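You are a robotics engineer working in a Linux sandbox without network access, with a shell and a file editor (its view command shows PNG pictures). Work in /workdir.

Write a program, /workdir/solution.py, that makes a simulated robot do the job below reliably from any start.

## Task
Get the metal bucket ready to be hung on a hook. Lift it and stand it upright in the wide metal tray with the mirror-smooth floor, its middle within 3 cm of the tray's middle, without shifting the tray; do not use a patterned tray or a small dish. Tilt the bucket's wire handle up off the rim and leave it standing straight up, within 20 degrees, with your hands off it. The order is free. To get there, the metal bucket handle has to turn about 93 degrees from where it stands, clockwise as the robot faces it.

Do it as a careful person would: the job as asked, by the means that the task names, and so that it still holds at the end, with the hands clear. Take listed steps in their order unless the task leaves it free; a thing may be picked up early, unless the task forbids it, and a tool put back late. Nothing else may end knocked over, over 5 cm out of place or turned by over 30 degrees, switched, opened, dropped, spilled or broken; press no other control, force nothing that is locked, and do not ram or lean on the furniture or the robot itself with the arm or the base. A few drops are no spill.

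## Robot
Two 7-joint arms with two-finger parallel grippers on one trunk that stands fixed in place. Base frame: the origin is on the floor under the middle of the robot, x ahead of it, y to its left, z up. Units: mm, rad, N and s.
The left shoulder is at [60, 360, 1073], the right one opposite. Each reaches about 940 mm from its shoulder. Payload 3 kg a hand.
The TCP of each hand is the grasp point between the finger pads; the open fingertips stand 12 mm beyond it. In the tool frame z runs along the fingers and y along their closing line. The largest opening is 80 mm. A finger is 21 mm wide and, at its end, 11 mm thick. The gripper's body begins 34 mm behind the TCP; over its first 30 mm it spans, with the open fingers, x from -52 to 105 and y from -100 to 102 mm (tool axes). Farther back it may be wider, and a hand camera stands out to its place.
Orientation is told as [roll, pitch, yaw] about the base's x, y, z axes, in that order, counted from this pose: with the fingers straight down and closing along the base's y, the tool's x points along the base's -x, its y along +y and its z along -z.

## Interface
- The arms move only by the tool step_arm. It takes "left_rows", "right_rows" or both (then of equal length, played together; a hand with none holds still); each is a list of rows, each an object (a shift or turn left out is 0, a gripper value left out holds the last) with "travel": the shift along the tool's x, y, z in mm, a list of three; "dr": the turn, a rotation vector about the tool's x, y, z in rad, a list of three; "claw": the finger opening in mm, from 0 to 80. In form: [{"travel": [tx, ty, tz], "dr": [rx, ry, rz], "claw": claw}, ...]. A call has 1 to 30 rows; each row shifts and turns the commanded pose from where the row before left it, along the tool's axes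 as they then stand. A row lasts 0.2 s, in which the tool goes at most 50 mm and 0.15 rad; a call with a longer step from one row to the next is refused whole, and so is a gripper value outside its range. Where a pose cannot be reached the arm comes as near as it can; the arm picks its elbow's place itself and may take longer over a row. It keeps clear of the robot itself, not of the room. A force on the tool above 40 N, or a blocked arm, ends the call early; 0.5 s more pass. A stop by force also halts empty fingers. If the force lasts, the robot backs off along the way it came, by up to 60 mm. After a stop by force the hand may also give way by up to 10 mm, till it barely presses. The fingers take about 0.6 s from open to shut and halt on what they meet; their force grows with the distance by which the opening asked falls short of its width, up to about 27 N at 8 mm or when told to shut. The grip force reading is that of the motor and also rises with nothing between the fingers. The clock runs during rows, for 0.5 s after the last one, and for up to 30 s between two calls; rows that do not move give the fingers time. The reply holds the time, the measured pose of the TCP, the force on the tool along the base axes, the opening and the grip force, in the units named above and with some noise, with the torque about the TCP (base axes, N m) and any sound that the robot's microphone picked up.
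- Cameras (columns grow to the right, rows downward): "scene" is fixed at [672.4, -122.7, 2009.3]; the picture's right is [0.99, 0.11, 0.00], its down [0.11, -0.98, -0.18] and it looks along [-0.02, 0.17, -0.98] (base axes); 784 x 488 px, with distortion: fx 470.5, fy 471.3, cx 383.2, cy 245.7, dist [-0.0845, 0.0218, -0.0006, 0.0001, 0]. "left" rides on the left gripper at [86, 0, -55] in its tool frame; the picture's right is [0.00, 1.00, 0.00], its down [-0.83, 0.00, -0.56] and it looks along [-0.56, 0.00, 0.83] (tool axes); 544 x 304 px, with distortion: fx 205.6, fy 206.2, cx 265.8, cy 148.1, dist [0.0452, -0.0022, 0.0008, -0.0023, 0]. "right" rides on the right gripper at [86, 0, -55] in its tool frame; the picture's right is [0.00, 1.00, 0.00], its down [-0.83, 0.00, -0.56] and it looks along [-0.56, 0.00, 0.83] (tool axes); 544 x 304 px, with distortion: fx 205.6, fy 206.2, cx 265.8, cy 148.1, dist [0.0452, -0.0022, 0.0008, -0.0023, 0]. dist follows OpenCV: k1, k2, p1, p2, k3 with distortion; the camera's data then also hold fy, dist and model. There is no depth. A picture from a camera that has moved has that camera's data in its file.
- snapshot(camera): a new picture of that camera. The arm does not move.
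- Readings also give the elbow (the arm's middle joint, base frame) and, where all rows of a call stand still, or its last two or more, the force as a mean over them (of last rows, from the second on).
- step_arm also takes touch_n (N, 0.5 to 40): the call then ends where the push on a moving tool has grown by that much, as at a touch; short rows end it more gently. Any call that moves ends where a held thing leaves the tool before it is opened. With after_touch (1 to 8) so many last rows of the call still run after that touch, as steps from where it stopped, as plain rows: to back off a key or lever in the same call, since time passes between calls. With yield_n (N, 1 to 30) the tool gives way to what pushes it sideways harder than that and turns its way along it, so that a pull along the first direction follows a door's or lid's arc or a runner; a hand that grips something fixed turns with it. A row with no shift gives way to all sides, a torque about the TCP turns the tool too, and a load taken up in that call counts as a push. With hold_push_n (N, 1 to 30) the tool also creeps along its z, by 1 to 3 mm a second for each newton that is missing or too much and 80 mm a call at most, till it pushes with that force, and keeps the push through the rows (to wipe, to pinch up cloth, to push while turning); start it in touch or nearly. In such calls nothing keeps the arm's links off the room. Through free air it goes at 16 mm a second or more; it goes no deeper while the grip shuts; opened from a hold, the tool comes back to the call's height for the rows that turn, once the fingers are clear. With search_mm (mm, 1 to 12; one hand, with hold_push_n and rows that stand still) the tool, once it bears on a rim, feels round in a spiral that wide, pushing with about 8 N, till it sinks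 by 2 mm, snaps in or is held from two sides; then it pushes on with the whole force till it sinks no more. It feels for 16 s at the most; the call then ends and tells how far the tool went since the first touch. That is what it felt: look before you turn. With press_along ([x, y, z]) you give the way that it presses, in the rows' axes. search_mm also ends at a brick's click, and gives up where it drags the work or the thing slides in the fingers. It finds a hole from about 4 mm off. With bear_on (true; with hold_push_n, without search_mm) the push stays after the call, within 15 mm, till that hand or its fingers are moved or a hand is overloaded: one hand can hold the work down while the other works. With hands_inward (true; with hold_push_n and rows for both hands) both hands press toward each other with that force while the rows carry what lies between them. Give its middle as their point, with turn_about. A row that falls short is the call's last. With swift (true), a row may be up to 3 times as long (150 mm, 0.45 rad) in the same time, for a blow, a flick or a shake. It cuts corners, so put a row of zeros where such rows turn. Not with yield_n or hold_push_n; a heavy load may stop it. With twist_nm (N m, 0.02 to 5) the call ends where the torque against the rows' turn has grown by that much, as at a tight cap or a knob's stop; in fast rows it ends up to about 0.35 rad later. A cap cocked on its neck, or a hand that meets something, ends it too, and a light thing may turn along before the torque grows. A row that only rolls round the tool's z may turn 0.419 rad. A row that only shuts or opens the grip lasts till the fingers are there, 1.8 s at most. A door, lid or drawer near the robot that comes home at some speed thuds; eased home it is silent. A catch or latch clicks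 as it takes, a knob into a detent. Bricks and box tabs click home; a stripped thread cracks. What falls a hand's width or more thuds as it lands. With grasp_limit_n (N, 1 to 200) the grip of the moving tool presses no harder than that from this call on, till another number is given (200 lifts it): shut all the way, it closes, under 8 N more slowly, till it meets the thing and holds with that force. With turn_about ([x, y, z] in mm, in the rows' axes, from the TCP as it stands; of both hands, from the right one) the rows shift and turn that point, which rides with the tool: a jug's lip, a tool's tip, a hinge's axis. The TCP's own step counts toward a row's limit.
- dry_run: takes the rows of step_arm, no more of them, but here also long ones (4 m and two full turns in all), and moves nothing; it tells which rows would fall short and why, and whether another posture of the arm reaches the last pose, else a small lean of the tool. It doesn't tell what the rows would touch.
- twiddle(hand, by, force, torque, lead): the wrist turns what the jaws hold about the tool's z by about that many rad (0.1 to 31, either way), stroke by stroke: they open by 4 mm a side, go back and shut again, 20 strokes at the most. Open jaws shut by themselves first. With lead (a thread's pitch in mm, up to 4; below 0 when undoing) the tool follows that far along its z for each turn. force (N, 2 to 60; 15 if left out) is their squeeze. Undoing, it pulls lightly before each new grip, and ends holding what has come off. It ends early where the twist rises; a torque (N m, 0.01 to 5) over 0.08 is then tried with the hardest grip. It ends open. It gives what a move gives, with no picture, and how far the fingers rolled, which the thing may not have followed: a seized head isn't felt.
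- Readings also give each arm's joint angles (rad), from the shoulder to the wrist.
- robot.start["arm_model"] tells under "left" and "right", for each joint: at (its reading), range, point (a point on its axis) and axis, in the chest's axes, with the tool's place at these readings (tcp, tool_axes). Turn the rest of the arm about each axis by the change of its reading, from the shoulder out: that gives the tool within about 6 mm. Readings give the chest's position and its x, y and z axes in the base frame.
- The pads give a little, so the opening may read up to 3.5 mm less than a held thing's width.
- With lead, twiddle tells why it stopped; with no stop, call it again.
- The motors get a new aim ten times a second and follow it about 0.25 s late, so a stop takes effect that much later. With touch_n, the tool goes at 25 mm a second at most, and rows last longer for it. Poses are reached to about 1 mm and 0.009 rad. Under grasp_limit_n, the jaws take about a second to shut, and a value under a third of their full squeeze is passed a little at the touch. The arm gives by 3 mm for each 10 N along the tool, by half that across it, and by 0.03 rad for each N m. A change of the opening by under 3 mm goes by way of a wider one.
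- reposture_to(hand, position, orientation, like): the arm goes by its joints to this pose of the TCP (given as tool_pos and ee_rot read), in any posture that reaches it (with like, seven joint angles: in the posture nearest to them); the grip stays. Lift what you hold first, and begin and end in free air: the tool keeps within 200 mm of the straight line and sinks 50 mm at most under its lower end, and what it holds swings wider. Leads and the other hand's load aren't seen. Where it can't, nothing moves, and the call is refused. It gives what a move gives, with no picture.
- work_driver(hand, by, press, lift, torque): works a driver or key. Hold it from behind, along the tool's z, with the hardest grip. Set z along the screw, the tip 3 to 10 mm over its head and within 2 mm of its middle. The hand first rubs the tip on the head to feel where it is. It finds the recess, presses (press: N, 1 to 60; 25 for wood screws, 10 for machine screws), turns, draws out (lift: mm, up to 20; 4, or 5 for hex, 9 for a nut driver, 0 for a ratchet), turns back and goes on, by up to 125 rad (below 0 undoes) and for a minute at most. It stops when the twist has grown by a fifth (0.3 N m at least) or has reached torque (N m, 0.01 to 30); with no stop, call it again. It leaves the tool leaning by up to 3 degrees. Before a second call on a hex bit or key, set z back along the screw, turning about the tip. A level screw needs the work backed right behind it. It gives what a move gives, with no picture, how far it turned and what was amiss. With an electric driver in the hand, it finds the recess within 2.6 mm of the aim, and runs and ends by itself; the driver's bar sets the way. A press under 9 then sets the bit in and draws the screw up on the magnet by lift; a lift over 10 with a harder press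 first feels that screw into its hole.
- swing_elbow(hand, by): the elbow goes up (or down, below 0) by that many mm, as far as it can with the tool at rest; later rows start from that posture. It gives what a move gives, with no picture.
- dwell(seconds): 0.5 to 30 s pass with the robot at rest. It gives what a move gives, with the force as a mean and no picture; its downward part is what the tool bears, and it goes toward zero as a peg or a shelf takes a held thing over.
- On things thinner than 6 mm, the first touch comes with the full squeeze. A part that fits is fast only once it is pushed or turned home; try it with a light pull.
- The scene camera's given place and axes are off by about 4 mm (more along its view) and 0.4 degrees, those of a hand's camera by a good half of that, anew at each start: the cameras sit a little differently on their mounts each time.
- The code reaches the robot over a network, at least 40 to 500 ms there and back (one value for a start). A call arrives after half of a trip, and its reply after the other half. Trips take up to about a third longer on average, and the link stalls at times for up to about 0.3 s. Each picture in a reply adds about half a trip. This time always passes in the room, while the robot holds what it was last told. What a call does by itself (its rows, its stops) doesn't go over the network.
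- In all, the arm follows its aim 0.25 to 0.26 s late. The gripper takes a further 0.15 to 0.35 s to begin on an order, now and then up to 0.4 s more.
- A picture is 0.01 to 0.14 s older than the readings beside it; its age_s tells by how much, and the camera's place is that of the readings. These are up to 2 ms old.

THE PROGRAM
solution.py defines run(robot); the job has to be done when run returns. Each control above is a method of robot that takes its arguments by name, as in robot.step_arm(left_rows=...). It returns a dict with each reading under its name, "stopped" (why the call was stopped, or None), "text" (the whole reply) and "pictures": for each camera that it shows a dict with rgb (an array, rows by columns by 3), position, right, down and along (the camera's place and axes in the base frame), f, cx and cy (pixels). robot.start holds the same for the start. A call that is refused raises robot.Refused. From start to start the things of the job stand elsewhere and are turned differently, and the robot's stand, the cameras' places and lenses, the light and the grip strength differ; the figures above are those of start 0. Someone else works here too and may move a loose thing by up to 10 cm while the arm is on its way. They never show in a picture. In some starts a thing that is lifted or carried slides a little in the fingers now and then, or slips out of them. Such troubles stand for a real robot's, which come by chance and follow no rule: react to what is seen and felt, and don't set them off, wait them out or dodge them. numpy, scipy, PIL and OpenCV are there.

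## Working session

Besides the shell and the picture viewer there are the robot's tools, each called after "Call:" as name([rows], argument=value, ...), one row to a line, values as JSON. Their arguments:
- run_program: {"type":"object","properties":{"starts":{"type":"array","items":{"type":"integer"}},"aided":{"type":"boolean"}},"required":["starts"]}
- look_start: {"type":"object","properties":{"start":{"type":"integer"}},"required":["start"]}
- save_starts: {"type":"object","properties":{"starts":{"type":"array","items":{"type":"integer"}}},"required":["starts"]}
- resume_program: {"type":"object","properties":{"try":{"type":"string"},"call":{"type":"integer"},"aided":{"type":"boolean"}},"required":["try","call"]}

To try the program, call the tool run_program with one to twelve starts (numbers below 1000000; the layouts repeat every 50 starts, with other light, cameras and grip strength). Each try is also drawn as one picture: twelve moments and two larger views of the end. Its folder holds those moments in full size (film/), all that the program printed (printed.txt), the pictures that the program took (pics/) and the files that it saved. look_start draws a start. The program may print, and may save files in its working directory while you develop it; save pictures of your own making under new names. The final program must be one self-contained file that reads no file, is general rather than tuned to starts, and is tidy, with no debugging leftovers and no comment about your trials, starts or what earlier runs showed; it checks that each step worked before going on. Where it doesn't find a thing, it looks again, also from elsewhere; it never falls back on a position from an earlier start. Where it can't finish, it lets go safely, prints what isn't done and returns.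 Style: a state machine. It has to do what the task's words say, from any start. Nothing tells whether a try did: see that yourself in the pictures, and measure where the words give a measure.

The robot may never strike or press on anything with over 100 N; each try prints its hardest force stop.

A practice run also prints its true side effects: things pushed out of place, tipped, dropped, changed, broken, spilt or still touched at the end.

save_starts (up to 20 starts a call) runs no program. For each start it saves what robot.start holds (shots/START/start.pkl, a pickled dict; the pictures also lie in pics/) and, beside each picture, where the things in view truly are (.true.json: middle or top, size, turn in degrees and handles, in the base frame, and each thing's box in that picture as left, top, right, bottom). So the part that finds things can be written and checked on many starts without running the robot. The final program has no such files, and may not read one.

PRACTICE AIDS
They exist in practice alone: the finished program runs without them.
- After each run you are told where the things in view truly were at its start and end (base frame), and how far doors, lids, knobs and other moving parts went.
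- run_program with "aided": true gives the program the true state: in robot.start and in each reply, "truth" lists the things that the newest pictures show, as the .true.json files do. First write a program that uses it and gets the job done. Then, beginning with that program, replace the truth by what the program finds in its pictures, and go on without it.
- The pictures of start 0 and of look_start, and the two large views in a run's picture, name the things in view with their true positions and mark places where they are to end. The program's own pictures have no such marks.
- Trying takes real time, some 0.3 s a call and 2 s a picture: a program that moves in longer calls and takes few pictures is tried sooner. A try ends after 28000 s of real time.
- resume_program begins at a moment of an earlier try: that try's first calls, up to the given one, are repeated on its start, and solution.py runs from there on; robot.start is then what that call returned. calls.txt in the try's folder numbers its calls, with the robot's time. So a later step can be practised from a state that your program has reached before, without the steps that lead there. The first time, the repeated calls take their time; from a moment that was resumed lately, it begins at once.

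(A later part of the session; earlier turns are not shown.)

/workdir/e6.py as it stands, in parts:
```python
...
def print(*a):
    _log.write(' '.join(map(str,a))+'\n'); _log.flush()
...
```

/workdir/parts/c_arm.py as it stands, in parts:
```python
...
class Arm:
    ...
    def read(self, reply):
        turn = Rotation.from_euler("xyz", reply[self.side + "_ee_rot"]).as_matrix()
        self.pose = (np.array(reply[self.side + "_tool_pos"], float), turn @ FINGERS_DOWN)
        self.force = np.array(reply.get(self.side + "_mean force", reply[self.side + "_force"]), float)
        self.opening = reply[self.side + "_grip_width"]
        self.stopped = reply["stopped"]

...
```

```bash
cd /workdir && cat parts/d_job.py
```

```text
# ------------------------------------------------------------------- the job

# Where the hands' cameras stand: on which side of a thing, and at what (distance, height).
VIEW_SIDE = {"left": deg(135), "right": deg(-130)}
VIEW_STANDS = ((290, 1245), (330, 1225), (380, 1205), (440, 1195), (500, 1195))
WATCH_SIDE = deg(115)
WATCH_STANDS = ((380, 1160), (440, 1160))
SEARCH_STANDS = ((330, 1380), (420, 1350), (500, 1320))

# How the handle may face, counted from the direction toward the right shoulder.
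FACING_RANGE = (deg(16), deg(60))
FACING_BEST = deg(35)

# Where the handle is raised: how far from the right shoulder at most, and from the tray at least.
WORKING_REACH = 815.0
WORKING_GAP = 305.0

PINCH_PITCH = deg(80)
PINCH_OPENING = 45.0
SCOOP_PITCH = deg(45)
SCOOP_OPENING = 62.0
SCOOP_RADII = (136.5, 133.0, 140.0)
CARRY_FACING = deg(45)
CARRY_FOOT = TABLE_HEIGHT + TRAY_HEIGHT + 20
WIRE_IN_GRIP = 11.0
WIRE_OPENINGS = (1.5, 9.0)
LEAST_LOAD = 2.5
MOST_ROLL = deg(1.8)

# When the job counts as done, with a margin for what the cameras can tell.
MOST_OFFSET = 20.0
MOST_TILT = deg(5)
MOST_LEAN = deg(11)


class State(Enum):
    SURVEY = auto()
    SEARCH = auto()
    MEASURE_TRAY = auto()
    INSPECT = auto()
    TURN = auto()
    RAISE = auto()
    REACH = auto()
    LIFT = auto()
    CARRY = auto()
    ALIGN = auto()
    SET_DOWN = auto()
    FIND_TRAY = auto()
    RELEASE = auto()
    GIVE_UP = auto()
    FINISH = auto()


class Job:
    """The state machine: each state is a method that returns the next state."""

    VISIT_LIMITS = {State.SEARCH: 4, State.TURN: 8, State.RAISE: 7, State.REACH: 6,
                    State.FIND_TRAY: 4}
    VISIT_LIMIT = 24

    def __init__(self, robot):
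        self.robot = robot
        self.left, self.right = Arm(robot, "left"), Arm(robot, "right")
        self.bucket = None
        self.tray = None
        self.visits = Counter()
        self.missed_scoops = 0
        self.lifted_at = None

    def run(self):
        state = State.SURVEY
        while state:
            self.visits[state] += 1
            if self.visits[state] > self.VISIT_LIMITS.get(state, self.VISIT_LIMIT):
                print(f"{state.name} keeps failing.")
                state = State.GIVE_UP
            state = getattr(self, "on_" + state.name.lower())()

    # -------------------------------------------------------------- helpers

    def look(self, camera):
        return Picture(self.robot.snapshot(camera=camera)["pictures"][camera])

    def spot(self, picture):
        """Look over the arms' reach for what is not known yet.  True if both things are known."""
        ahead, span = np.array([750.0, 0.0, 0.0]), 650
        if self.bucket is None:
            rings = find_rings(picture, ahead + UP * STANDING_LIP, span, LIP_RADIUS, 0.6)
            self.bucket = Bucket.with_lip_at(rings[0]) if rings else None
        if self.bucket is not None and self.tray is None:
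            rings = find_rings(picture, ahead + UP * (TABLE_HEIGHT + TRAY_HEIGHT), span, TRAY_RADIUS, 0.6)
            free = [ring for ring in rings if level_distance(ring, self.bucket.pivot) > 200]
            self.tray = free[0] if free else None
        return self.bucket is not None and self.tray is not None

    def bucket_is_still_there(self, arm):
        """Check the bucket's place from close by, and correct it."""
        seen = fit_bucket(self.look(arm.side), [self.bucket], (10, 2, 0.005))
        if seen is None or np.linalg.norm(seen.pivot - self.bucket.pivot) > 10:
            return False
        self.bucket.pivot = (self.bucket.pivot + seen.pivot) / 2
        return True

    def shortcomings(self):
        """What is not as the task wants it, as far as it was last seen."""
        bucket = self.bucket
        placed = (bucket is not None and self.tray is not None and bucket.tilt < MOST_TILT
                  and level_distance(bucket.middle, self.tray) < MOST_OFFSET)
        upright = bucket is not None and bucket.lean is not None and abs(bucket.lean) < MOST_LEAN
        return (["the bucket does not stand in the middle of the tray"] * (not placed)
                + ["the handle does not stand upright"] * (not upright))

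    def facing_offset(self, facing):
        return wrap(facing - self.right.heading(self.bucket.pivot) - np.pi)

    def holds_wire(self):
        return WIRE_OPENINGS[0] < self.right.opening < WIRE_OPENINGS[1]

    def keeps_hold(self):
        """Shut the right hand's fingers again if they have given way.  True if the wire is between them."""
        self.right.play([{}])
        for _ in range(4):
            if self.right.opening >= WIRE_OPENINGS[1]:
                self.right.set_fingers(0)
        return self.holds_wire()

    def hanging_bucket(self):
        """The bucket as it should hang on the right hand's lower finger."""
        position, axes = self.right.pose
        apex = position - axes[:, 2] * WIRE_IN_GRIP - UP * (self.right.opening - WIRE_THICKNESS) / 2
        return Bucket(apex - UP * HANDLE_RADIUS, UP)

    def carry_to(self, place):
        """Carry the hanging bucket level to a place, starting and stopping gently."""
        arm = self.right
        start, start_axes = arm.aim
        axes = slanted(-compass(arm.heading(place) + CARRY_FACING), 0.0)
        end = (place + axes[:, 2] * WIRE_IN_GRIP) * FLAT + UP * start[2]
        spin = rotation_vector(axes @ start_axes.T)
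        eased = (1 - np.cos(np.linspace(0, np.pi, 29)[1:])) / 2
        return arm.follow([(start + (end - start) * s, rotation(spin * s) @ start_axes) for s in eased])

    def lower_onto(self, floor):
        """Lower the hanging bucket till it touches.  True if that was at about this height."""
        arm = self.right
        if arm.shift(UP * (floor + 12 - self.hanging_bucket().foot[2]), step=4, touch_n=7):
            arm.shift(-UP * 22, step=1.5, touch_n=7)
        return self.hanging_bucket().foot[2] < floor + 17

    def let_go(self):
        """Ease the right hand's grip, sink till its lower finger bears nothing, and draw it back."""
        arm = self.right
        arm.set_fingers(max(arm.opening, 12))
        for _ in range(30):
            if arm.load() < LEAST_LOAD:
                break
            arm.shift(-UP * 3)
        arm.set_fingers(max(arm.opening, 35))
        back = -unit(arm.aim[1][:, 2] * FLAT)
        if arm.shift(-arm.aim[1][:, 2] * 70, step=12):
            arm.shift(back * 50 + UP * 60, step=25)

    # ---------------------------------------------------------------- plans

    def working_place(self):
        """Where to slide the bucket: in the right arm's reach, off the tray and well on the table."""
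        here = self.bucket.pivot
        if level_distance(here, self.tray) < TRAY_RADIUS + FOOT_RADIUS:
            return here
        places = here + level_grid(350, 10).reshape(-1, 3)
        places = places[(places[:, 0] <= here[0]) & (places[:, 0] >= min(here[0], self.tray[0]) - 30)]
        moved, from_arm, from_tray = (np.linalg.norm((places - point)[:, :2], axis=1)
                                      for point in (here, self.right.shoulder, self.tray))
        cost = moved + 3 * np.maximum(from_arm - WORKING_REACH, 0) + 10 * np.maximum(WORKING_GAP - from_tray, 0)
        return places[cost.argmin()]

    def dragging_way(self, angle, before, slide, after):
        """A hand's way from a pinch on the lip at this azimuth: a turn, a slide and a turn.

        The bucket turns flat on its foot, and slides with the pinched side a little raised.
        """
        bucket = self.bucket
        lift = UP * min(12.0, np.linalg.norm(slide) / 4)
        stops = ([(0, turned) for turned in np.linspace(0, before, 2 + int(abs(before) * 4))]
                 + [(lift, before), (slide + lift, before)]
                 + [(slide, before + turned) for turned in np.linspace(0, after, 2 + int(abs(after) * 4))])
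        pinch = bucket.ring(LIP_RADIUS, LIP_HEIGHT - 5, angle) - bucket.pivot
        return [(bucket.pivot + offset + rotation(UP * turned) @ pinch,
                 slanted(compass(angle + turned), PINCH_PITCH)) for offset, turned in stops]

    def best_dragging_way(self, arm, slide, turn):
        """The way on which this hand best slides and turns the bucket so much, or None.

        The pinch has to lead on the slide: dragged sideways, the bucket would tip.
        """
        bucket = self.bucket
        far = np.linalg.norm(slide) > 25
        off_pivots = deg(75) if bucket.handle_is_up else deg(20)
        best, best_score = None, -np.inf
        for askew in range(-40, 41, 10) if far else range(0, 360, 10):
            for before in np.linspace(0, turn, 7 if far else 1):
                angle = azimuth(slide) + deg(askew) - before
                if abs(abs(wrap(angle - bucket.facing)) - np.pi / 2) > off_pivots:
                    way = self.dragging_way(angle, before, slide, turn - before)
                    slack = arm.slack(way + [raised(way[0], 70), raised(way[-1], 70)])
                    score = min(slack, 80) - 2 * far * abs(askew)
                    if slack > 12 and score > best_score:
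                        best, best_score = way, score
        return best

    def turning_plan(self):
        """A hand, its way and the bucket's new place, for as much of the slide and turn as it can make."""
        bucket = self.bucket
        for place in np.linspace(self.working_place(), bucket.pivot, 3):
            turn = wrap(self.right.heading(place) + np.pi + FACING_BEST - bucket.facing)
            for share in (1.0, 0.75, 0.5, 0.25):
                for arm in (self.left, self.right):
                    way = self.best_dragging_way(arm, place - bucket.pivot, turn * share)
                    if way:
                        return arm, way, place
        return None

    def fingertip_pose(self, radius, height):
        """The scooping hand with its lower fingertip so far out and up from the pivots."""
        bucket = self.bucket
        axes = slanted(bucket.outward(bucket.facing), SCOOP_PITCH)
        tip = bucket.ring(radius, height, bucket.facing)
        return tip - axes[:, 2] * FINGERTIP + axes[:, 1] * SCOOP_OPENING / 2, axes

    def handle_arc(self):
        """The scooping hand's way while its lower finger leads the wire upright."""
        bucket = self.bucket
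        axes = slanted(bucket.outward(bucket.facing), SCOOP_PITCH)
        offset = axes[:, 1] * (SCOOP_OPENING / 2 - 3) + axes[:, 2] * 8
        return [(bucket.wire(bucket.facing, lean) + offset, axes) for lean in deg(np.linspace(65, 2, 6))]

    def grip_pose(self, lean=0.0):
        """The right hand with one finger over the handle's apex and one under it.

        At an upright handle the hand is level; at a leaning one it slants to clear the lip.
        """
        bucket = self.bucket
        axes = slanted(bucket.outward(bucket.facing), abs(lean))
        return bucket.wire(bucket.facing, lean) + axes[:, 2] * WIRE_IN_GRIP + UP * 3.6, axes

    # --------------------------------------------------------------- states

    def on_survey(self):
        """Find the bucket, and the tray if it is not known, in the scene camera's picture."""
        self.bucket = None
        return State.MEASURE_TRAY if self.spot(self.look("scene")) else State.SEARCH

    def on_search(self):
        """Look again with the arms out of the way, then with each hand's camera."""
        self.left.park()
        self.right.park()
        if self.visits[State.SEARCH] < 3 and self.spot(self.look("scene")):
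            return State.MEASURE_TRAY
        for ahead in (650.0, 800.0):
            for arm in (self.left, self.right):
                target = np.array([ahead, arm.sign * 200.0, 880.0])
                if (arm.view(target, target, VIEW_SIDE[arm.side], SEARCH_STANDS)
                        and self.spot(self.look(arm.side))):
                    return State.MEASURE_TRAY
        return State.SEARCH

    def on_measure_tray(self):
        """Measure the tray's middle with the right hand's camera."""
        self.right.view(self.tray, self.tray, VIEW_SIDE["right"], VIEW_STANDS)
        tray = track_tray(self.look("right"), self.tray)
        if tray is None and level_distance(self.tray, self.bucket.pivot) > TRAY_RADIUS + FOOT_RADIUS:
            self.tray = None
            return State.SEARCH
        if tray is not None:
            self.tray = tray
        return State.INSPECT

    def on_inspect(self):
        """Measure the bucket and its handle from both sides, and choose what to do next."""
        known, pictures, found = self.bucket, [], []
        for arm in (self.left, self.right):
            arm.view(known.pivot, known.pivot - UP * 10, VIEW_SIDE[arm.side], VIEW_STANDS)
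            pictures.append(self.look(arm.side))
            found.append(track_bucket(pictures[-1], known))
            if found[-1] is None:
                self.bucket = None
                return State.SEARCH
            if level_distance(found[-1].pivot, known.pivot) > 50:
                self.bucket = found[-1]
                return State.INSPECT
        self.bucket = found[-1]
        found = [fit_bucket(picture, [mean_bucket(found)], (6, 3, 0.03)) for picture in pictures]
        if not all(found) or np.linalg.norm(found[0].pivot - found[1].pivot) > 12:
            return State.INSPECT
        bucket = self.bucket = mean_bucket(found)
        bucket.facing, bucket.lean = find_handle(list(zip(pictures, found)))
        if not self.shortcomings():
            return State.FINISH
        if bucket.handle_is_up and abs(wrap(self.facing_offset(bucket.facing) - FACING_BEST)) > np.pi / 2:
            bucket.facing, bucket.lean = bucket.facing + np.pi, -bucket.lean
        faces_hand = FACING_RANGE[0] < self.facing_offset(bucket.facing) < FACING_RANGE[1]
        if not faces_hand or self.right.slack(self.handle_arc() + [raised(self.grip_pose(), 60)]) < 8:
            return State.TURN
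        return State.REACH if bucket.handle_is_up else State.RAISE

    def on_turn(self):
        """Pinch the lip, and slide and turn the bucket till its handle faces the right hand."""
        plan = self.turning_plan()
        if plan is None:
            print("Neither hand can turn the bucket where it stands.")
            return State.GIVE_UP
        arm, way, place = plan
        (self.right if arm is self.left else self.left).park()
        if not arm.travel(raised(way[0], 70), opening=PINCH_OPENING):
            return State.INSPECT
        if self.bucket_is_still_there(arm) and arm.follow(way[:1], step=8, touch_n=6):
            arm.set_fingers(0)
            if 3 < arm.opening < 20 and arm.follow(way[1:], step=12, turn=0.07):
                self.bucket.pivot = place
            arm.set_fingers(PINCH_OPENING)
        arm.shift(UP * 80, step=20)
        return State.MEASURE_TRAY

    def on_raise(self):
        """Slip the lower finger under the wire and lead the handle upright."""
        arm = self.right
        self.left.park()
        if not arm.travel(self.fingertip_pose(165, 60), opening=SCOOP_OPENING):
            return State.INSPECT
        radius = SCOOP_RADII[self.missed_scoops % len(SCOOP_RADII)]
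        if not (self.bucket_is_still_there(arm)
                and arm.follow([self.fingertip_pose(162, -24)], step=15, touch_n=6)):
            arm.follow([self.fingertip_pose(185, 90)], step=25)
            return State.INSPECT
        if (arm.follow([self.fingertip_pose(radius, -24), self.fingertip_pose(radius, 30)], step=5)
                and arm.follow(self.handle_arc(), step=12)
                and arm.follow([self.grip_pose()], step=10, turn=0.1)):
            arm.set_fingers(0)
            if self.holds_wire():
                return State.LIFT
        self.missed_scoops += 1
        self.let_go()
        return State.INSPECT

    def on_reach(self):
        """Take a handle that is already up, and bring it fully upright."""
        arm = self.right
        self.left.park()
        position, axes = self.grip_pose(self.bucket.lean)
        if not arm.travel((position - axes[:, 2] * 70, axes), opening=SCOOP_OPENING):
            return State.INSPECT
        if arm.follow([(position, axes)], step=8, touch_n=6):
            arm.set_fingers(0)
            arc = [self.grip_pose(lean) for lean in np.linspace(self.bucket.lean, 0, 5)]
            if self.holds_wire() and arm.follow(arc, step=6):
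                return State.LIFT
        self.let_go()
        return State.INSPECT

    def on_lift(self):
        """Lift the bucket by its handle till its foot clears the tray's rim."""
        arm = self.right
        if self.lifted_at is None or level_distance(self.bucket.pivot, self.tray) > WORKING_GAP - 30:
            self.lifted_at = self.bucket.pivot
        arrived = arm.shift(UP * (CARRY_FOOT - self.hanging_bucket().foot[2]), step=6)
        if not self.keeps_hold():
            return State.RELEASE
        return State.CARRY if arrived else State.LIFT

    def on_carry(self):
        """Carry the bucket over the tray."""
        arrived = self.carry_to(self.tray)
        if not self.keeps_hold():
            return State.RELEASE
        return State.ALIGN if arrived else State.CARRY

    def on_align(self):
        """Watch with the left hand's camera, make the bucket hang plumb and bring it over the tray's middle."""
        arm = self.right
        self.left.view(self.tray, self.tray + UP * 130, WATCH_SIDE, WATCH_STANDS)
        if not self.keeps_hold():
            return State.RELEASE
        picture = self.look("left")
        tray = track_tray(picture, self.tray)
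        if tray is None or level_distance(tray, self.tray) > 20:
            return State.FIND_TRAY
        self.tray = (tray + self.tray) / 2
        hanging = self.hanging_bucket()
        self.bucket = fit_bucket(picture, [hanging], (10, 3, 0.05)) or hanging
        position, axes = arm.aim
        roll = swing(self.bucket.axis, UP) @ axes[:, 2]
        if abs(roll) > MOST_ROLL and self.visits[State.ALIGN] % 4:
            arm.follow([(position, axes @ rotation([0, 0, roll]))], turn=0.015)
            return State.ALIGN
        foot = fit_rim(picture, self.bucket.foot, self.bucket.axis, FOOT_RADIUS, (6, 1.5, 0.002), outer=True)
        middle = foot.centre + self.bucket.middle - self.bucket.foot
        arm.shift((self.tray - middle) * FLAT, step=4)
        return State.SET_DOWN

    def on_set_down(self):
        """Lower the bucket onto the tray's floor; lift it again if it meets the rim instead."""
        hover = self.right.aim
        if self.lower_onto(TABLE_HEIGHT + TRAY_FLOOR) or not self.keeps_hold():
            return State.RELEASE
        self.right.follow([hover], step=6)
        return State.FIND_TRAY

    def on_find_tray(self):
        """The tray is not where it was: take the bucket out of the way and look for it from above."""
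        self.left.park()
        self.carry_to(self.lifted_at)
        if not self.keeps_hold():
            return State.RELEASE
        tray = track_tray(self.look("scene"), self.tray)
        if tray is None:
            return State.FIND_TRAY
        self.tray = tray
        return State.CARRY

    def on_release(self):
        """Let go of the handle, and look at how the bucket has come to stand."""
        self.bucket = Bucket.with_lip_at(self.right.pose[0] * FLAT + UP * STANDING_LIP)
        self.let_go()
        return State.MEASURE_TRAY

    def on_give_up(self):
        """Put a bucket that is held back on the table, let go and say what is not done."""
        if self.holds_wire():
            self.left.park()
            self.carry_to(self.lifted_at)
            self.lower_onto(TABLE_HEIGHT)
            self.let_go()
            self.bucket = None
        print("Not done: " + " and ".join(self.shortcomings() or ["the result could not be checked"]) + ".")
        return State.FINISH

    def on_finish(self):
        """Take both hands clear."""
        self.left.park()
        self.right.park()
        return None


def run(robot):
    Job(robot).run()
```

```bash
cd /workdir && cat parts/z_dev.py parts/z_test.py summ.py
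```

```text
# ---- development hooks
import pickle, time, traceback
_log = open('log.txt', 'w')
def say(*a):
    _log.write(' '.join(str(np.round(x, 1)) if isinstance(x, (np.ndarray, float, np.floating)) else str(x) for x in a) + '\n'); _log.flush()
class Spy:
    def __init__(s, r):
        s.r = r; s.start = r.start; s.Refused = r.Refused; s.items = []; s.truth = {t['name']: t for t in r.start.get('truth', [])}; s.tag = ''; s.clock = 0; s.n = 0
    def __getattr__(s, name):
        def call(**k):
            s.n += 1
            try: o = getattr(s.r, name)(**k)
            except s.Refused as e:
                say('   refused', name, str(e)[:200]); raise
            s.clock = o.get('clock', s.clock); s.q = o.get('right_joint angles', getattr(s, 'q', None))
            for t in o.get('truth', []): s.truth[t['name']] = t
            if name == 'snapshot':
                s.items.append(dict(cam=k['camera'], tag=s.tag, n=s.n, pic=o['pictures'][k['camera']], truth={k: dict(v) for k, v in s.truth.items()}))
                pickle.dump(s.items, open('rec.pkl', 'wb'))
            if name == 'reposture_to': say('   reposture', k['hand'], np.array(k['position']))
            if name == 'dry_run' and 'short' in o['text']: say('   dry', o['text'][:200].replace('\n', ' '))
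            if name == 'step_arm':
                if o['stopped']: say('   stop@%d' % s.n, o['stopped'][:100])
                elif 'out of reach' in o['text']: say('   out of reach@%d' % s.n)
                for line in o['text'].split('\n'):
                    if 'sound' in line or 'hear' in line or 'microphone' in line: say('   ', line[:150])
            return o
        return call
def wrap_state(name):
    f = getattr(Job, name)
    def g(self):
        spy = self.robot; spy.tag = name[3:]; out = f(self); b = self.bucket
        msg = [f'{spy.clock:.0f}s #{spy.n}', name[3:], '->', out and out.name]
        if b is not None: msg += ['pivot', b.pivot, 'tilt', np.degrees(b.tilt)] + (['facing', np.degrees(wrap(b.facing)), 'lean', np.degrees(b.lean)] if b.lean is not None else [])
        if self.tray is not None: msg += ['tray', self.tray[:2]]
        if name[3:] in ('raise', 'reach', 'lift', 'carry', 'align', 'set_down'): msg += ['w', float(self.right.opening), 'F', self.right.force, 'tcp', self.right.pose[0], 'q', np.array(spy.q)]
        say(*msg)
        if spy.truth and name[3:] in ('raise', 'lift', 'carry', 'set_down', 'turn'):
            spy.tag += '_after'; spy.snapshot(camera={'turn': 'left', 'lift': 'scene'}.get(name[3:], 'right'))
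        if 'metal bucket handle' in spy.truth:
            H = spy.truth['metal bucket handle']
            say('        true', H['pivot'], 'tilt', spy.truth['metal bucket']['tilt'], 'facing', np.degrees(wrap(azimuth(H['axis']) - np.pi / 2)), 'now', H['now'], spy.truth.get('plain metal tray', {}).get('centre'))
        return out
    setattr(Job, name, g)
for _n in [n for n in dir(Job) if n.startswith('on_')]: wrap_state(_n)
_fit = fit_rim
def fit_rim(picture, centre, axis, radius, spread, outer=False):
    r = _fit(picture, centre, axis, radius, spread, outer)
    say('      fit r%.0f' % radius, r.centre, 'moved', r.centre - centre, 'tilt %.1f q %.2f' % (np.degrees(np.arccos(r.axis[2])), r.quality))
    return r
_follow = Arm.follow
def follow(self, way, *a, **k):
    ok = _follow(self, way, *a, **k)
    if k.get('turn') == 0.07:
        spy = self.robot; msg = ['   drag', self.side, ok, 'w', float(self.opening), 'F', self.force, 'from', way[0][0], 'to', way[-1][0]]
        if spy.truth:
            spy.snapshot(camera=self.side); msg += ['TILT', spy.truth['metal bucket']['tilt']]
        say(*msg)
    return ok
Arm.follow = follow
def run(robot):
    try: Job(Spy(robot)).run()
    except Exception:
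        say(traceback.format_exc()); raise

# ---- fault injection (development only)
import zlib
def _rng(job): return np.random.default_rng(zlib.crc32(str(job.robot.start['right_tool_pos']).encode()) + SEED)
def hook(name):
    def deco(g):
        f = getattr(Job, name); setattr(Job, name, lambda self: g(self, f)); return g
    return deco
if 'tray' in TEST:
    @hook('on_lift')
    def _(self, f):
        out = f(self)
        if self.visits[State.LIFT] == 1:
            r = _rng(self); d = compass(r.uniform(0, 6.28)) * r.choice([35, 60, 100]); self.tray = self.tray + d; say('INJECT tray belief', d)
        return out
if 'bucket' in TEST:
    @hook('on_inspect')
    def _(self, f):
        out = f(self)
        if out in (State.TURN, State.RAISE) and self.visits[out] == 0:
            r = _rng(self); r.uniform(size=out.value); d = compass(r.uniform(0, 6.28)) * r.choice([20, 50, 100]); self.bucket.pivot = self.bucket.pivot + d; say('INJECT bucket belief', d)
        return out
if 'drop' in TEST:
    @hook('on_carry')
    def _(self, f):
        if self.visits[State.CARRY] > 1: return f(self)
        r = _rng(self); gap = r.choice([0, 0, 60, 130, 200]); here = self.lifted_at
        self.carry_to(self.tray + unit((here - self.tray) * FLAT) * gap); say('INJECT drop at gap', gap)
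        a = self.right; a.play([{'claw': 20.0}, {}, {}, {'travel': [0, -15., -70.]}, {}], swift=True); a.aim = a.pose; a.set_fingers(0)
        return State.RELEASE
if 'lean' in TEST:
    @hook('on_release')
    def _(self, f):
        if self.visits[State.RELEASE] == 1:
            r = _rng(self); lean = deg(r.choice([-17., 17., -26., 26.])); a = self.right; a.set_fingers(14); a.shift(-UP * 4); p, ax = a.aim
            self.let_go = lambda: None
            a.follow([(p - ax[:, 2] * (146 * np.sin(l) - 8 * (l < 0)) + UP * 146 * (np.cos(l) - 1), ax) for l in np.linspace(0, lean, 4)], step=5, opening=0); say('INJECT lean', np.degrees(lean))
            del self.let_go
        return f(self)
if 'blind' in TEST:
    _look = Job.look
    def look(self, camera):
        p = _look(self, camera)
        if camera == 'scene': p.colour[:] = 4
        return p
    Job.look = look
import sys,re,glob
for d in sorted(sum([glob.glob(f'runs/{a}*') for a in sys.argv[1:]],[])):
    L=open(d+'/log.txt').read().split('\n'); out=[]
    for l in L:
        m=re.match(r'(\d+)s #\d+ (\w+) -> (\w+)',l)
        if m:
            s=m.group(2)[:5]
            w=re.search(r' w ([\d.]+) F \[(.*?)\]',l)
            if w and s in('raise','reach'): s+=f"({w.group(1)},{w.group(2).split()[-1]})"
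            if s not in('measu',): out.append(s)
        elif l.startswith('INJECT'): out.append('{'+l[7:]+'}')
        elif re.match(r'\s+(stop|heard|refused|repost|out of|dry)',l):
            t=l.strip()
            out.append('<'+('touch' if 'as much as was asked' in t else t[:70])+'>')
    print(d[5:],' '.join(out))
```

```bash
cd /workdir && python3 summ.py 025 | cut -c1-600; ls runs/ | tail -20; ls runs/025*20* | head -30; cat runs/025*_20/log.txt | grep -v "fit r" | cut -c1-260 | tail -30
```

```text
025_start14 surve inspe turn inspe raise(5.3,-1.9) lift {drop at gap 0} relea inspe searc searc <dry left hand would fall short: row 4 (row 4: the arm would meet the o> <refused reposture_to it found no way there; nothing moved> <dry left hand would fall short: row 4 (row 4: the arm would meet the o> <refused reposture_to it found no way there; nothing moved> inspe turn <dry left hand would fall short: row 4 (row 4: the arm would meet the o> <refused reposture_to it found no way there; nothing moved> <dry left hand would fall short: row 4 (row 4: the arm would meet the o> <refused reposture_to
025_start16 surve inspe turn inspe turn inspe raise(5.1,-1.8) lift {drop at gap 0} relea inspe searc <dry left hand would fall short: row 4 (row 4: the arm would meet the o> <refused reposture_to it found no way there; nothing moved> inspe inspe turn <dry left hand would fall short: row 4 (row 4: the arm would meet the o> <refused reposture_to it found no way there; nothing moved> inspe raise(35.0,0.) inspe raise(4.4,-2.4) lift carry align align <touch> set_d relea inspe finis
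025_start18 surve inspe turn inspe raise(4.7,-1.7) lift {drop at gap 200} relea inspe inspe reach(4.8,-2.2) lift carry align align <touch> set_d relea inspe finis
025_start19 surve inspe turn inspe raise(4.7,-3.5) lift {drop at gap 130} relea inspe searc <dry left hand would fall short: row 4 (row 4: the arm would meet the o> <refused reposture_to it found no way there; nothing moved> inspe <stop@94 stopped in row 23 (right hand): the held thing left the tool; > turn <dry left hand would fall short: row 4 (row 4: the arm would meet the o> <refused reposture_to it found no way there; nothing moved> inspe raise(34.9,0.3) inspe reach(5.1,-10.) lift carry align align <touch> set_d relea inspe finis
025_start20 surve inspe turn inspe raise(5.3,-5.) lift {drop at gap 0} relea inspe <heard: thud, thud, thud> searc searc searc searc give_ finis
025_start21 surve inspe turn inspe raise(5.2,-2.2) lift {drop at gap 0} relea inspe <dry left hand would fall short: row 3, 4 (row 3: the arm would meet th> <refused reposture_to it found no way there; nothing moved> inspe turn <dry left hand would fall short: row 4 (row 4: the arm would meet the o> <refused reposture_to it found no way there; nothing moved> inspe reach(4.8,-8.7) lift carry align find_ carry align align <touch> set_d relea inspe finis
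025_start23 surve inspe turn inspe raise(5.1,-5.3) lift {drop at gap 60} relea inspe inspe <touch> turn inspe turn inspe reach(5.0,-9.2) lift carry align <touch> set_d relea inspe finis
025_start24 surve inspe turn inspe raise(5.1,-4.) lift {drop at gap 0} relea inspe searc searc searc inspe inspe inspe turn inspe turn inspe raise(5.1,-1.4) lift carry align <touch> set_d relea inspe finis
023_start38
023_start39
023_start4
023_start5
024_start10
024_start11
024_start12
024_start13
024_start6
024_start7
024_start8
024_start9
025_start14
025_start16
025_start18
025_start19
025_start20
025_start21
025_start23
025_start24
calls.txt
film
film.png
log.txt
pics
printed.txt
rec.pkl
solution.pycat: 'runs/025*_20/log.txt': No such file or directory
```

```bash
cd /workdir && cat runs/025_start20/log.txt | grep -v "fit r" | cut -c1-260 | tail -30; sed -n 55,110p runs/025_start20/calls.txt | cut -c1-200
```

```text
44s #23 turn -> MEASURE_TRAY pivot [620.4 233.7 992. ] tilt 0.6 facing 87.6 lean 93.0 tray [ 717.7 -300.5]
        true [639.0, 233.0, 990.0] tilt 0 facing -104.5 now 93.0 [720.0, -300.0, 765.0]
46s #27 measure_tray -> INSPECT pivot [620.4 233.7 992. ] tilt 0.6 facing 87.6 lean 93.0 tray [ 717.4 -300. ]
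        true [639.0, 233.0, 990.0] tilt 0 facing -104.5 now 93.0 [720.0, -300.0, 765.0]
54s #33 inspect -> RAISE pivot [637.5 232.5 991.9] tilt 0.6 facing -109.0 lean 93.0 tray [ 717.4 -300. ]
        true [639.0, 233.0, 990.0] tilt 0 facing -104.5 now 93.0 [720.0, -300.0, 765.0]
78s #43 raise -> LIFT pivot [636.7 232.1 992.6] tilt 0.6 facing -109.0 lean 93.0 tray [ 717.4 -300. ] w 5.3 F [ 0.  -0.1 -5. ] tcp [ 641.1  242.6 1142. ] q [ 0.4  0.6  0.5  1.4  2.1  0.5 -0.9]
        true [637.0, 232.0, 997.0] tilt 1 facing -105.0 now 0.7 [720.0, -300.0, 765.0]
81s #46 lift -> CARRY pivot [636.7 232.1 992.6] tilt 0.6 facing -109.0 lean 93.0 tray [ 717.4 -300. ] w 4.9 F [ 0.2  0.1 -9.9] tcp [ 641.   241.6 1187.7] q [ 0.4  0.6  0.5  1.4  2.1  0.5 -0.8]
        true [633.0, 228.0, 1043.0] tilt 2 facing -106.8 now -0.1 [720.0, -300.0, 765.0]
INJECT drop at gap 0
126s #81 release -> MEASURE_TRAY pivot [ 678.3 -344.9  992. ] tilt 0.0 tray [ 717.4 -300. ]
        true [607.0, -424.0, 1031.0] tilt 30 facing -129.3 now -13.7 [716.0, -302.0, 765.0]
131s #84 measure_tray -> INSPECT pivot [ 678.3 -344.9  992. ] tilt 0.0 tray [ 717.4 -300. ]
        true [613.0, -493.0, 1068.0] tilt 5 facing -63.9 now 1.1 [654.0, -405.0, 765.0]
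136s #87 inspect -> SEARCH tray [ 717.4 -300. ]
        true [621.0, -469.0, 1066.0] tilt 8 facing -65.5 now -1.2 [654.0, -405.0, 765.0]
    heard: thud, thud, thud
153s #104 search -> SEARCH tray [ 717.4 -300. ]
        true [345.0, -779.0, 146.0] tilt 79 facing -115.3 now 92.7 [655.0, -402.0, 765.0]
168s #121 search -> SEARCH tray [ 717.4 -300. ]
        true [258.0, -745.0, 146.0] tilt 80 facing -114.3 now 92.1 [655.0, -402.0, 765.0]
184s #137 search -> SEARCH tray [ 717.4 -300. ]
        true [258.0, -745.0, 146.0] tilt 80 facing -114.3 now 92.1 [655.0, -402.0, 765.0]
199s #153 search -> SEARCH tray [ 717.4 -300. ]
        true [258.0, -745.0, 146.0] tilt 80 facing -114.3 now 92.1 [655.0, -402.0, 765.0]
199s #153 give_up -> FINISH tray [ 717.4 -300. ]
        true [258.0, -745.0, 146.0] tilt 80 facing -114.3 now 92.1 [655.0, -402.0, 765.0]
206s #157 finish -> None tray [ 717.4 -300. ]
        true [258.0, -745.0, 146.0] tilt 80 facing -114.3 now 92.1 [655.0, -402.0, 765.0]
55 97.0 s step_arm
56 98.2 s step_arm
57 99.1 s step_arm
58 100.3 s step_arm
59 101.1 s step_arm
60 102.3 s step_arm
61 103.2 s step_arm
62 104.4 s step_arm
63 105.2 s step_arm
64 106.4 s step_arm
65 107.2 s step_arm
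66 108.4 s step_arm
67 109.2 s step_arm
68 110.5 s step_arm
69 111.3 s step_arm
70 112.5 s step_arm
71 113.3 s step_arm
72 114.5 s step_arm
73 115.6 s step_arm
74 116.8 s step_arm
75 117.6 s step_arm
76 118.9 s step_arm
77 119.8 s step_arm
78 121.0 s step_arm
79 122.7 s step_arm
80 124.5 s step_arm
81 125.9 s step_arm
82 126.0 s dry_run
83 130.7 s step_arm
84 130.9 s snapshot
85 131.2 s dry_run
86 135.9 s step_arm
87 136.0 s snapshot
88 136.3 s dry_run
89 141.0 s step_arm
90 141.1 s dry_run
91 143.3 s step_arm
92 143.4 s snapshot
93 143.8 s dry_run
94 146.0 s step_arm
95 146.1 s snapshot
96 146.5 s dry_run
97 148.8 s step_arm
98 148.9 s snapshot
99 149.4 s dry_run
100 151.0 s step_arm
101 151.1 s snapshot
102 151.5 s dry_run
103 153.1 s step_arm
104 153.2 s snapshot
105 153.6 s dry_run
106 155.8 s step_arm
107 155.9 s dry_run
108 158.2 s step_arm
109 158.3 s snapshot
110 158.8 s dry_run
```

View /workdir/runs/025_start20/film.png

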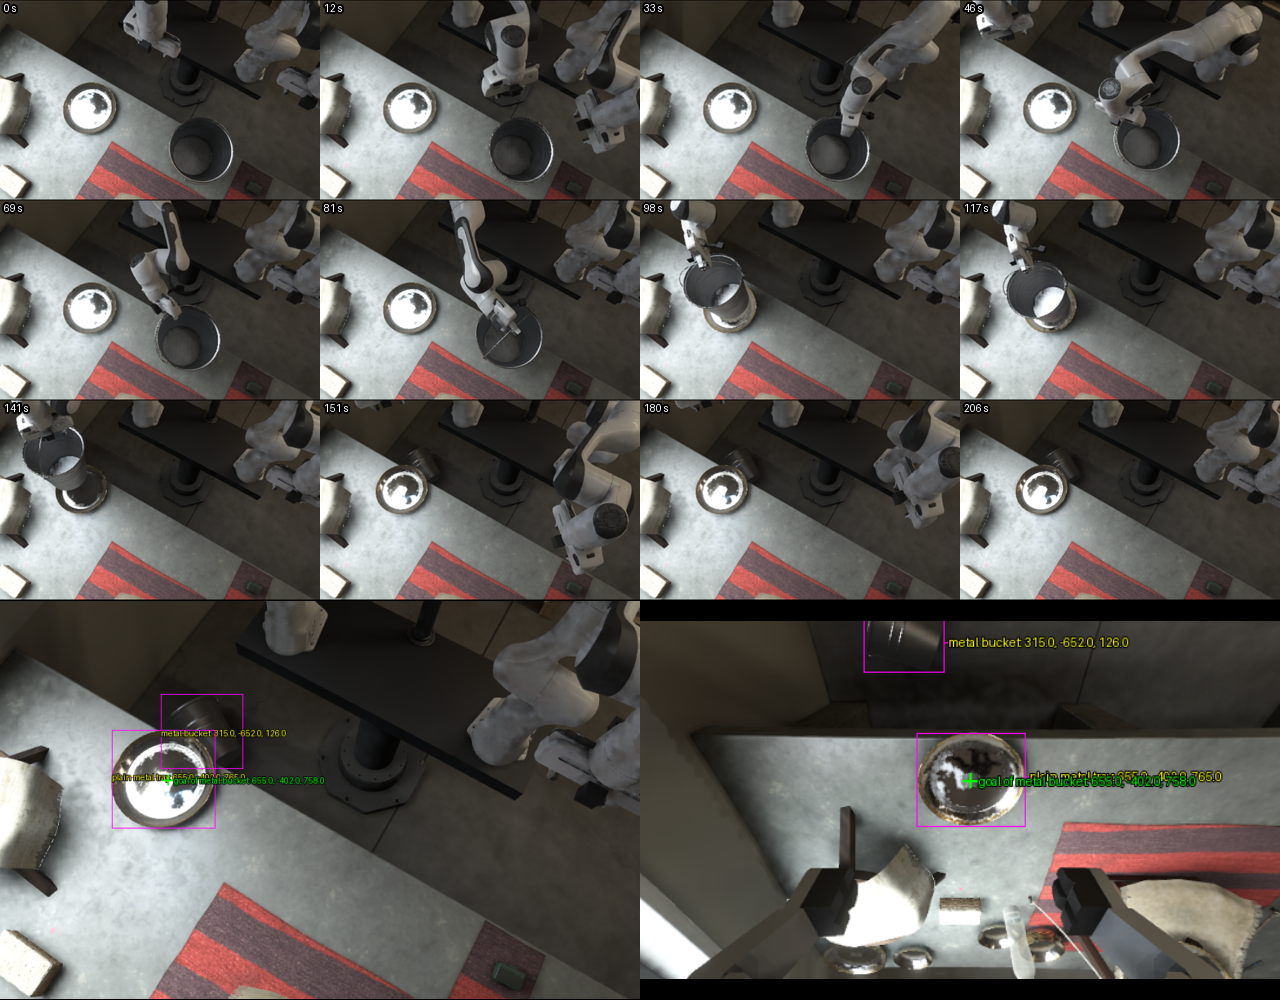

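```bash
cd /workdir && cp -r parts parts_v2 && python3 - <<'E'
import re,glob,numpy as np
# tray-fit qualities in MEASURE_TRAY with the bucket in the tray, and ALIGN
for d in sorted(glob.glob('runs/02[345]*')):
    L=open(d+'/log.txt').read().split('\n'); buf=[]; prev=''
    for l in L:
        m=re.match(r'\s+fit r145 \[(.*?)\] moved \[(.*?)\].* q ([\d.]+)',l)
        if m: buf.append((np.round(np.linalg.norm(np.array(m.group(2).split(),float)[:2])),np.array(m.group(1).split(),float)[:2].round(),float(m.group(3))))
        m=re.match(r'(\d+)s #\d+ (\w+) -> (\w+)',l)
        if m:
            if m.group(2)=='measure_tray' and prev in('release',) : print(d[5:],[(tuple(b[1]),b[2]) for b in buf])
            buf=[]; prev=m.group(2)
E
```

```text
023_start0 [((np.float64(718.0), np.float64(-202.0)), 0.29), ((np.float64(711.0), np.float64(-208.0)), 0.27), ((np.float64(844.0), np.float64(-111.0)), 0.27)]
023_start17 [((np.float64(719.0), np.float64(-304.0)), 0.27), ((np.float64(714.0), np.float64(-310.0)), 0.24), ((np.float64(842.0), np.float64(-201.0)), 0.27)]
023_start2 [((np.float64(723.0), np.float64(-254.0)), 0.27), ((np.float64(723.0), np.float64(-254.0)), 0.27), ((np.float64(850.0), np.float64(-153.0)), 0.27)]
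023_start22 [((np.float64(615.0), np.float64(-285.0)), 0.24), ((np.float64(614.0), np.float64(-287.0)), 0.25)]
023_start30 [((np.float64(652.0), np.float64(-246.0)), 0.35), ((np.float64(652.0), np.float64(-246.0)), 0.35), ((np.float64(790.0), np.float64(-147.0)), 0.26)]
023_start32 [((np.float64(724.0), np.float64(-254.0)), 0.24), ((np.float64(720.0), np.float64(-259.0)), 0.21)]
023_start33 [((np.float64(714.0), np.float64(-249.0)), 0.25), ((np.float64(707.0), np.float64(-256.0)), 0.22), ((np.float64(824.0), np.float64(-144.0)), 0.26)]
023_start35 [((np.float64(797.0), np.float64(-285.0)), 0.29), ((np.float64(790.0), np.float64(-292.0)), 0.24), ((np.float64(882.0), np.float64(-194.0)), 0.29)]
023_start38 [((np.float64(672.0), np.float64(-203.0)), 0.25), ((np.float64(671.0), np.float64(-203.0)), 0.25)]
023_start39 [((np.float64(672.0), np.float64(-304.0)), 0.28), ((np.float64(666.0), np.float64(-308.0)), 0.25)]
023_start4 [((np.float64(743.0), np.float64(-306.0)), 0.28), ((np.float64(742.0), np.float64(-306.0)), 0.28)]
023_start5 [((np.float64(662.0), np.float64(-287.0)), 0.29), ((np.float64(655.0), np.float64(-293.0)), 0.26), ((np.float64(627.0), np.float64(-320.0)), 0.25)]
024_start10 [((np.float64(799.0), np.float64(-250.0)), 0.31), ((np.float64(799.0), np.float64(-250.0)), 0.31), ((np.float64(933.0), np.float64(-150.0)), 0.28)]
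024_start11 [((np.float64(772.0), np.float64(-200.0)), 0.3), ((np.float64(765.0), np.float64(-208.0)), 0.25), ((np.float64(905.0), np.float64(-102.0)), 0.26)]
024_start12 [((np.float64(802.0), np.float64(-290.0)), 0.29), ((np.float64(802.0), np.float64(-290.0)), 0.29), ((np.float64(928.0), np.float64(-194.0)), 0.26)]
024_start13 [((np.float64(812.0), np.float64(-236.0)), 0.19), ((np.float64(766.0), np.float64(-228.0)), 0.53)]
024_start13 [((np.float64(765.0), np.float64(-229.0)), 0.29), ((np.float64(765.0), np.float64(-229.0)), 0.29)]
024_start6 [((np.float64(668.0), np.float64(-201.0)), 0.3), ((np.float64(665.0), np.float64(-205.0)), 0.27), ((np.float64(800.0), np.float64(-96.0)), 0.25)]
024_start7 [((np.float64(770.0), np.float64(-205.0)), 0.29), ((np.float64(763.0), np.float64(-209.0)), 0.26), ((np.float64(895.0), np.float64(-109.0)), 0.27)]
024_start8 [((np.float64(727.0), np.float64(-197.0)), 0.29), ((np.float64(721.0), np.float64(-205.0)), 0.24), ((np.float64(857.0), np.float64(-94.0)), 0.26)]
024_start9 [((np.float64(772.0), np.float64(-254.0)), 0.28), ((np.float64(765.0), np.float64(-260.0)), 0.26), ((np.float64(901.0), np.float64(-159.0)), 0.26)]
025_start14 [((np.float64(608.0), np.float64(-222.0)), 0.13)]
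025_start14 [((np.float64(614.0), np.float64(-196.0)), 0.32), ((np.float64(614.0), np.float64(-196.0)), 0.32)]
025_start16 [((np.float64(668.0), np.float64(-282.0)), 0.11)]
025_start16 [((np.float64(666.0), np.float64(-283.0)), 0.35), ((np.float64(666.0), np.float64(-283.0)), 0.35), ((np.float64(801.0), np.float64(-180.0)), 0.25)]
025_start18 [((np.float64(794.0), np.float64(-224.0)), 0.39), ((np.float64(794.0), np.float64(-224.0)), 0.39)]
025_start18 [((np.float64(794.0), np.float64(-227.0)), 0.23), ((np.float64(786.0), np.float64(-236.0)), 0.21), ((np.float64(921.0), np.float64(-136.0)), 0.23)]
025_start19 [((np.float64(796.0), np.float64(-239.0)), 0.08)]
025_start19 [((np.float64(792.0), np.float64(-248.0)), 0.26), ((np.float64(786.0), np.float64(-254.0)), 0.23), ((np.float64(920.0), np.float64(-149.0)), 0.25)]
025_start20 [((np.float64(715.0), np.float64(-298.0)), 0.1)]
025_start21 [((np.float64(672.0), np.float64(-213.0)), 0.11)]
025_start21 [((np.float64(605.0), np.float64(-336.0)), 0.33), ((np.float64(605.0), np.float64(-336.0)), 0.33), ((np.float64(732.0), np.float64(-240.0)), 0.24)]
025_start23 [((np.float64(747.0), np.float64(-251.0)), 0.25), ((np.float64(746.0), np.float64(-252.0)), 0.25), ((np.float64(847.0), np.float64(-120.0)), 0.23)]
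025_start23 [((np.float64(737.0), np.float64(-247.0)), 0.27), ((np.float64(732.0), np.float64(-255.0)), 0.24)]
025_start24 [((np.float64(655.0), np.float64(-181.0)), 0.07), ((np.float64(669.0), np.float64(-63.0)), 0.25)]
025_start24 [((np.float64(556.0), np.float64(-317.0)), 0.36), ((np.float64(557.0), np.float64(-317.0)), 0.35)]
```

```bash
cd /workdir && cat > q.py <<'E'
import re,glob,sys,numpy as np
want=sys.argv[1]; 
for d in sorted(sum([glob.glob(f'runs/{a}*') for a in sys.argv[2:]],[])):
    L=open(d+'/log.txt').read().split('\n'); buf=[]; prev=''
    for i,l in enumerate(L):
        m=re.match(r'\s+fit r145 \[(.*?)\] moved \[(.*?)\].* q ([\d.]+)',l)
        if m: buf.append((np.array(m.group(1).split(),float)[:2],float(m.group(3))))
        m=re.match(r'(\d+)s #\d+ (\w+) -> (\w+)',l)
        if m:
            if m.group(2)==want and buf:
                t=re.findall(r'\[([^\]]*)\]',L[i+1]); t=np.array(t[-1].split(','),float)[:2] if 'true' in L[i+1] else buf[0][0]
                print(d[5:],prev[:5],m.group(3)[:5],' '.join('%.0f:%.2f'%(np.linalg.norm(b[0]-t),b[1]) for b in buf))
            buf=[]; prev=m.group(2)
E
python3 q.py align 023 024 025; python3 q.py find_tray 023 024 025;  python3 q.py measure_tray 023 024 | grep -v relea | awk '{print $4}' | tr '\n' ' '
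```

```text
024_start10 carry FIND_ 51:0.22 1:0.40
024_start10 carry SET_D 1:0.41 2:0.41
024_start11 carry FIND_ 50:0.19 2:0.37 40:0.22
024_start11 carry SET_D 2:0.40 2:0.40
024_start12 carry FIND_ 62:0.17 1:0.46
024_start12 carry ALIGN 2:0.47 2:0.47
024_start12 align SET_D 2:0.43 1:0.43
024_start13 carry ALIGN 3:0.41 4:0.41
024_start13 align SET_D 3:0.40 3:0.40
024_start6 carry FIND_ 32:0.24 0:0.40
024_start6 carry ALIGN 1:0.41 1:0.41
024_start6 align SET_D 0:0.40 0:0.40
024_start7 carry FIND_ 57:0.18 1:0.38
024_start7 carry SET_D 3:0.44 2:0.44
024_start8 carry FIND_ 99:0.18 4:0.42 49:0.23
024_start8 carry ALIGN 3:0.44 2:0.44 63:0.22
024_start8 align SET_D 2:0.41 2:0.41
024_start9 carry FIND_ 86:0.16 6:0.44 58:0.24
024_start9 carry SET_D 4:0.42 4:0.42
025_start14 carry ALIGN 7:0.40 7:0.39
025_start14 align SET_D 8:0.41 8:0.41
025_start16 carry ALIGN 6:0.40 6:0.40 44:0.25
025_start16 align SET_D 6:0.45 6:0.45
025_start18 carry ALIGN 2:0.46 2:0.46
025_start18 align SET_D 1:0.42 1:0.42
025_start19 carry ALIGN 2:0.36 2:0.36
025_start19 align SET_D 2:0.41 2:0.41
025_start21 carry FIND_ 142:0.12 63:0.24 6:0.34
025_start21 carry ALIGN 1:0.36 1:0.36
025_start21 align SET_D 1:0.35 1:0.35
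025_start23 carry SET_D 4:0.39 4:0.39
025_start24 carry SET_D 3:0.42 3:0.43
024_start10 align CARRY 41:0.24 7:0.69
024_start11 align CARRY 47:0.24 7:0.45 43:0.27
024_start12 align CARRY 62:0.11 6:0.45 31:0.28
024_start6 align CARRY 32:0.34 5:0.59
024_start7 align CARRY 37:0.23 4:0.47 37:0.26
024_start8 align CARRY 113:0.17 6:0.53
024_start9 align CARRY 90:0.18 5:0.39
025_start21 align CARRY 153:0.10 4:0.59
4:0.56 3:0.56 4:0.56 4:0.54 6:0.56 5:0.56 8:0.48 7:0.50 3:0.61 4:0.61 6:0.51 6:0.49 3:0.51 4:0.51 5:0.55 3:0.54 4:0.49 6:0.49 6:0.50 1:0.52 2:0.53 7:0.53 6:0.54 3:0.57 4:0.56 4:0.56 5:0.55 5:0.55 2:0.57 2:0.56 4:0.57 2:0.50 2:0.51 1:0.54 5:0.56 4:0.55 4:0.56 1:0.57 1:0.59 2:0.57 4:0.54 3:0.55 4:0.55 2:0.54 2:0.51 2:0.53 3:0.55 4:0.55 3:0.54 
```

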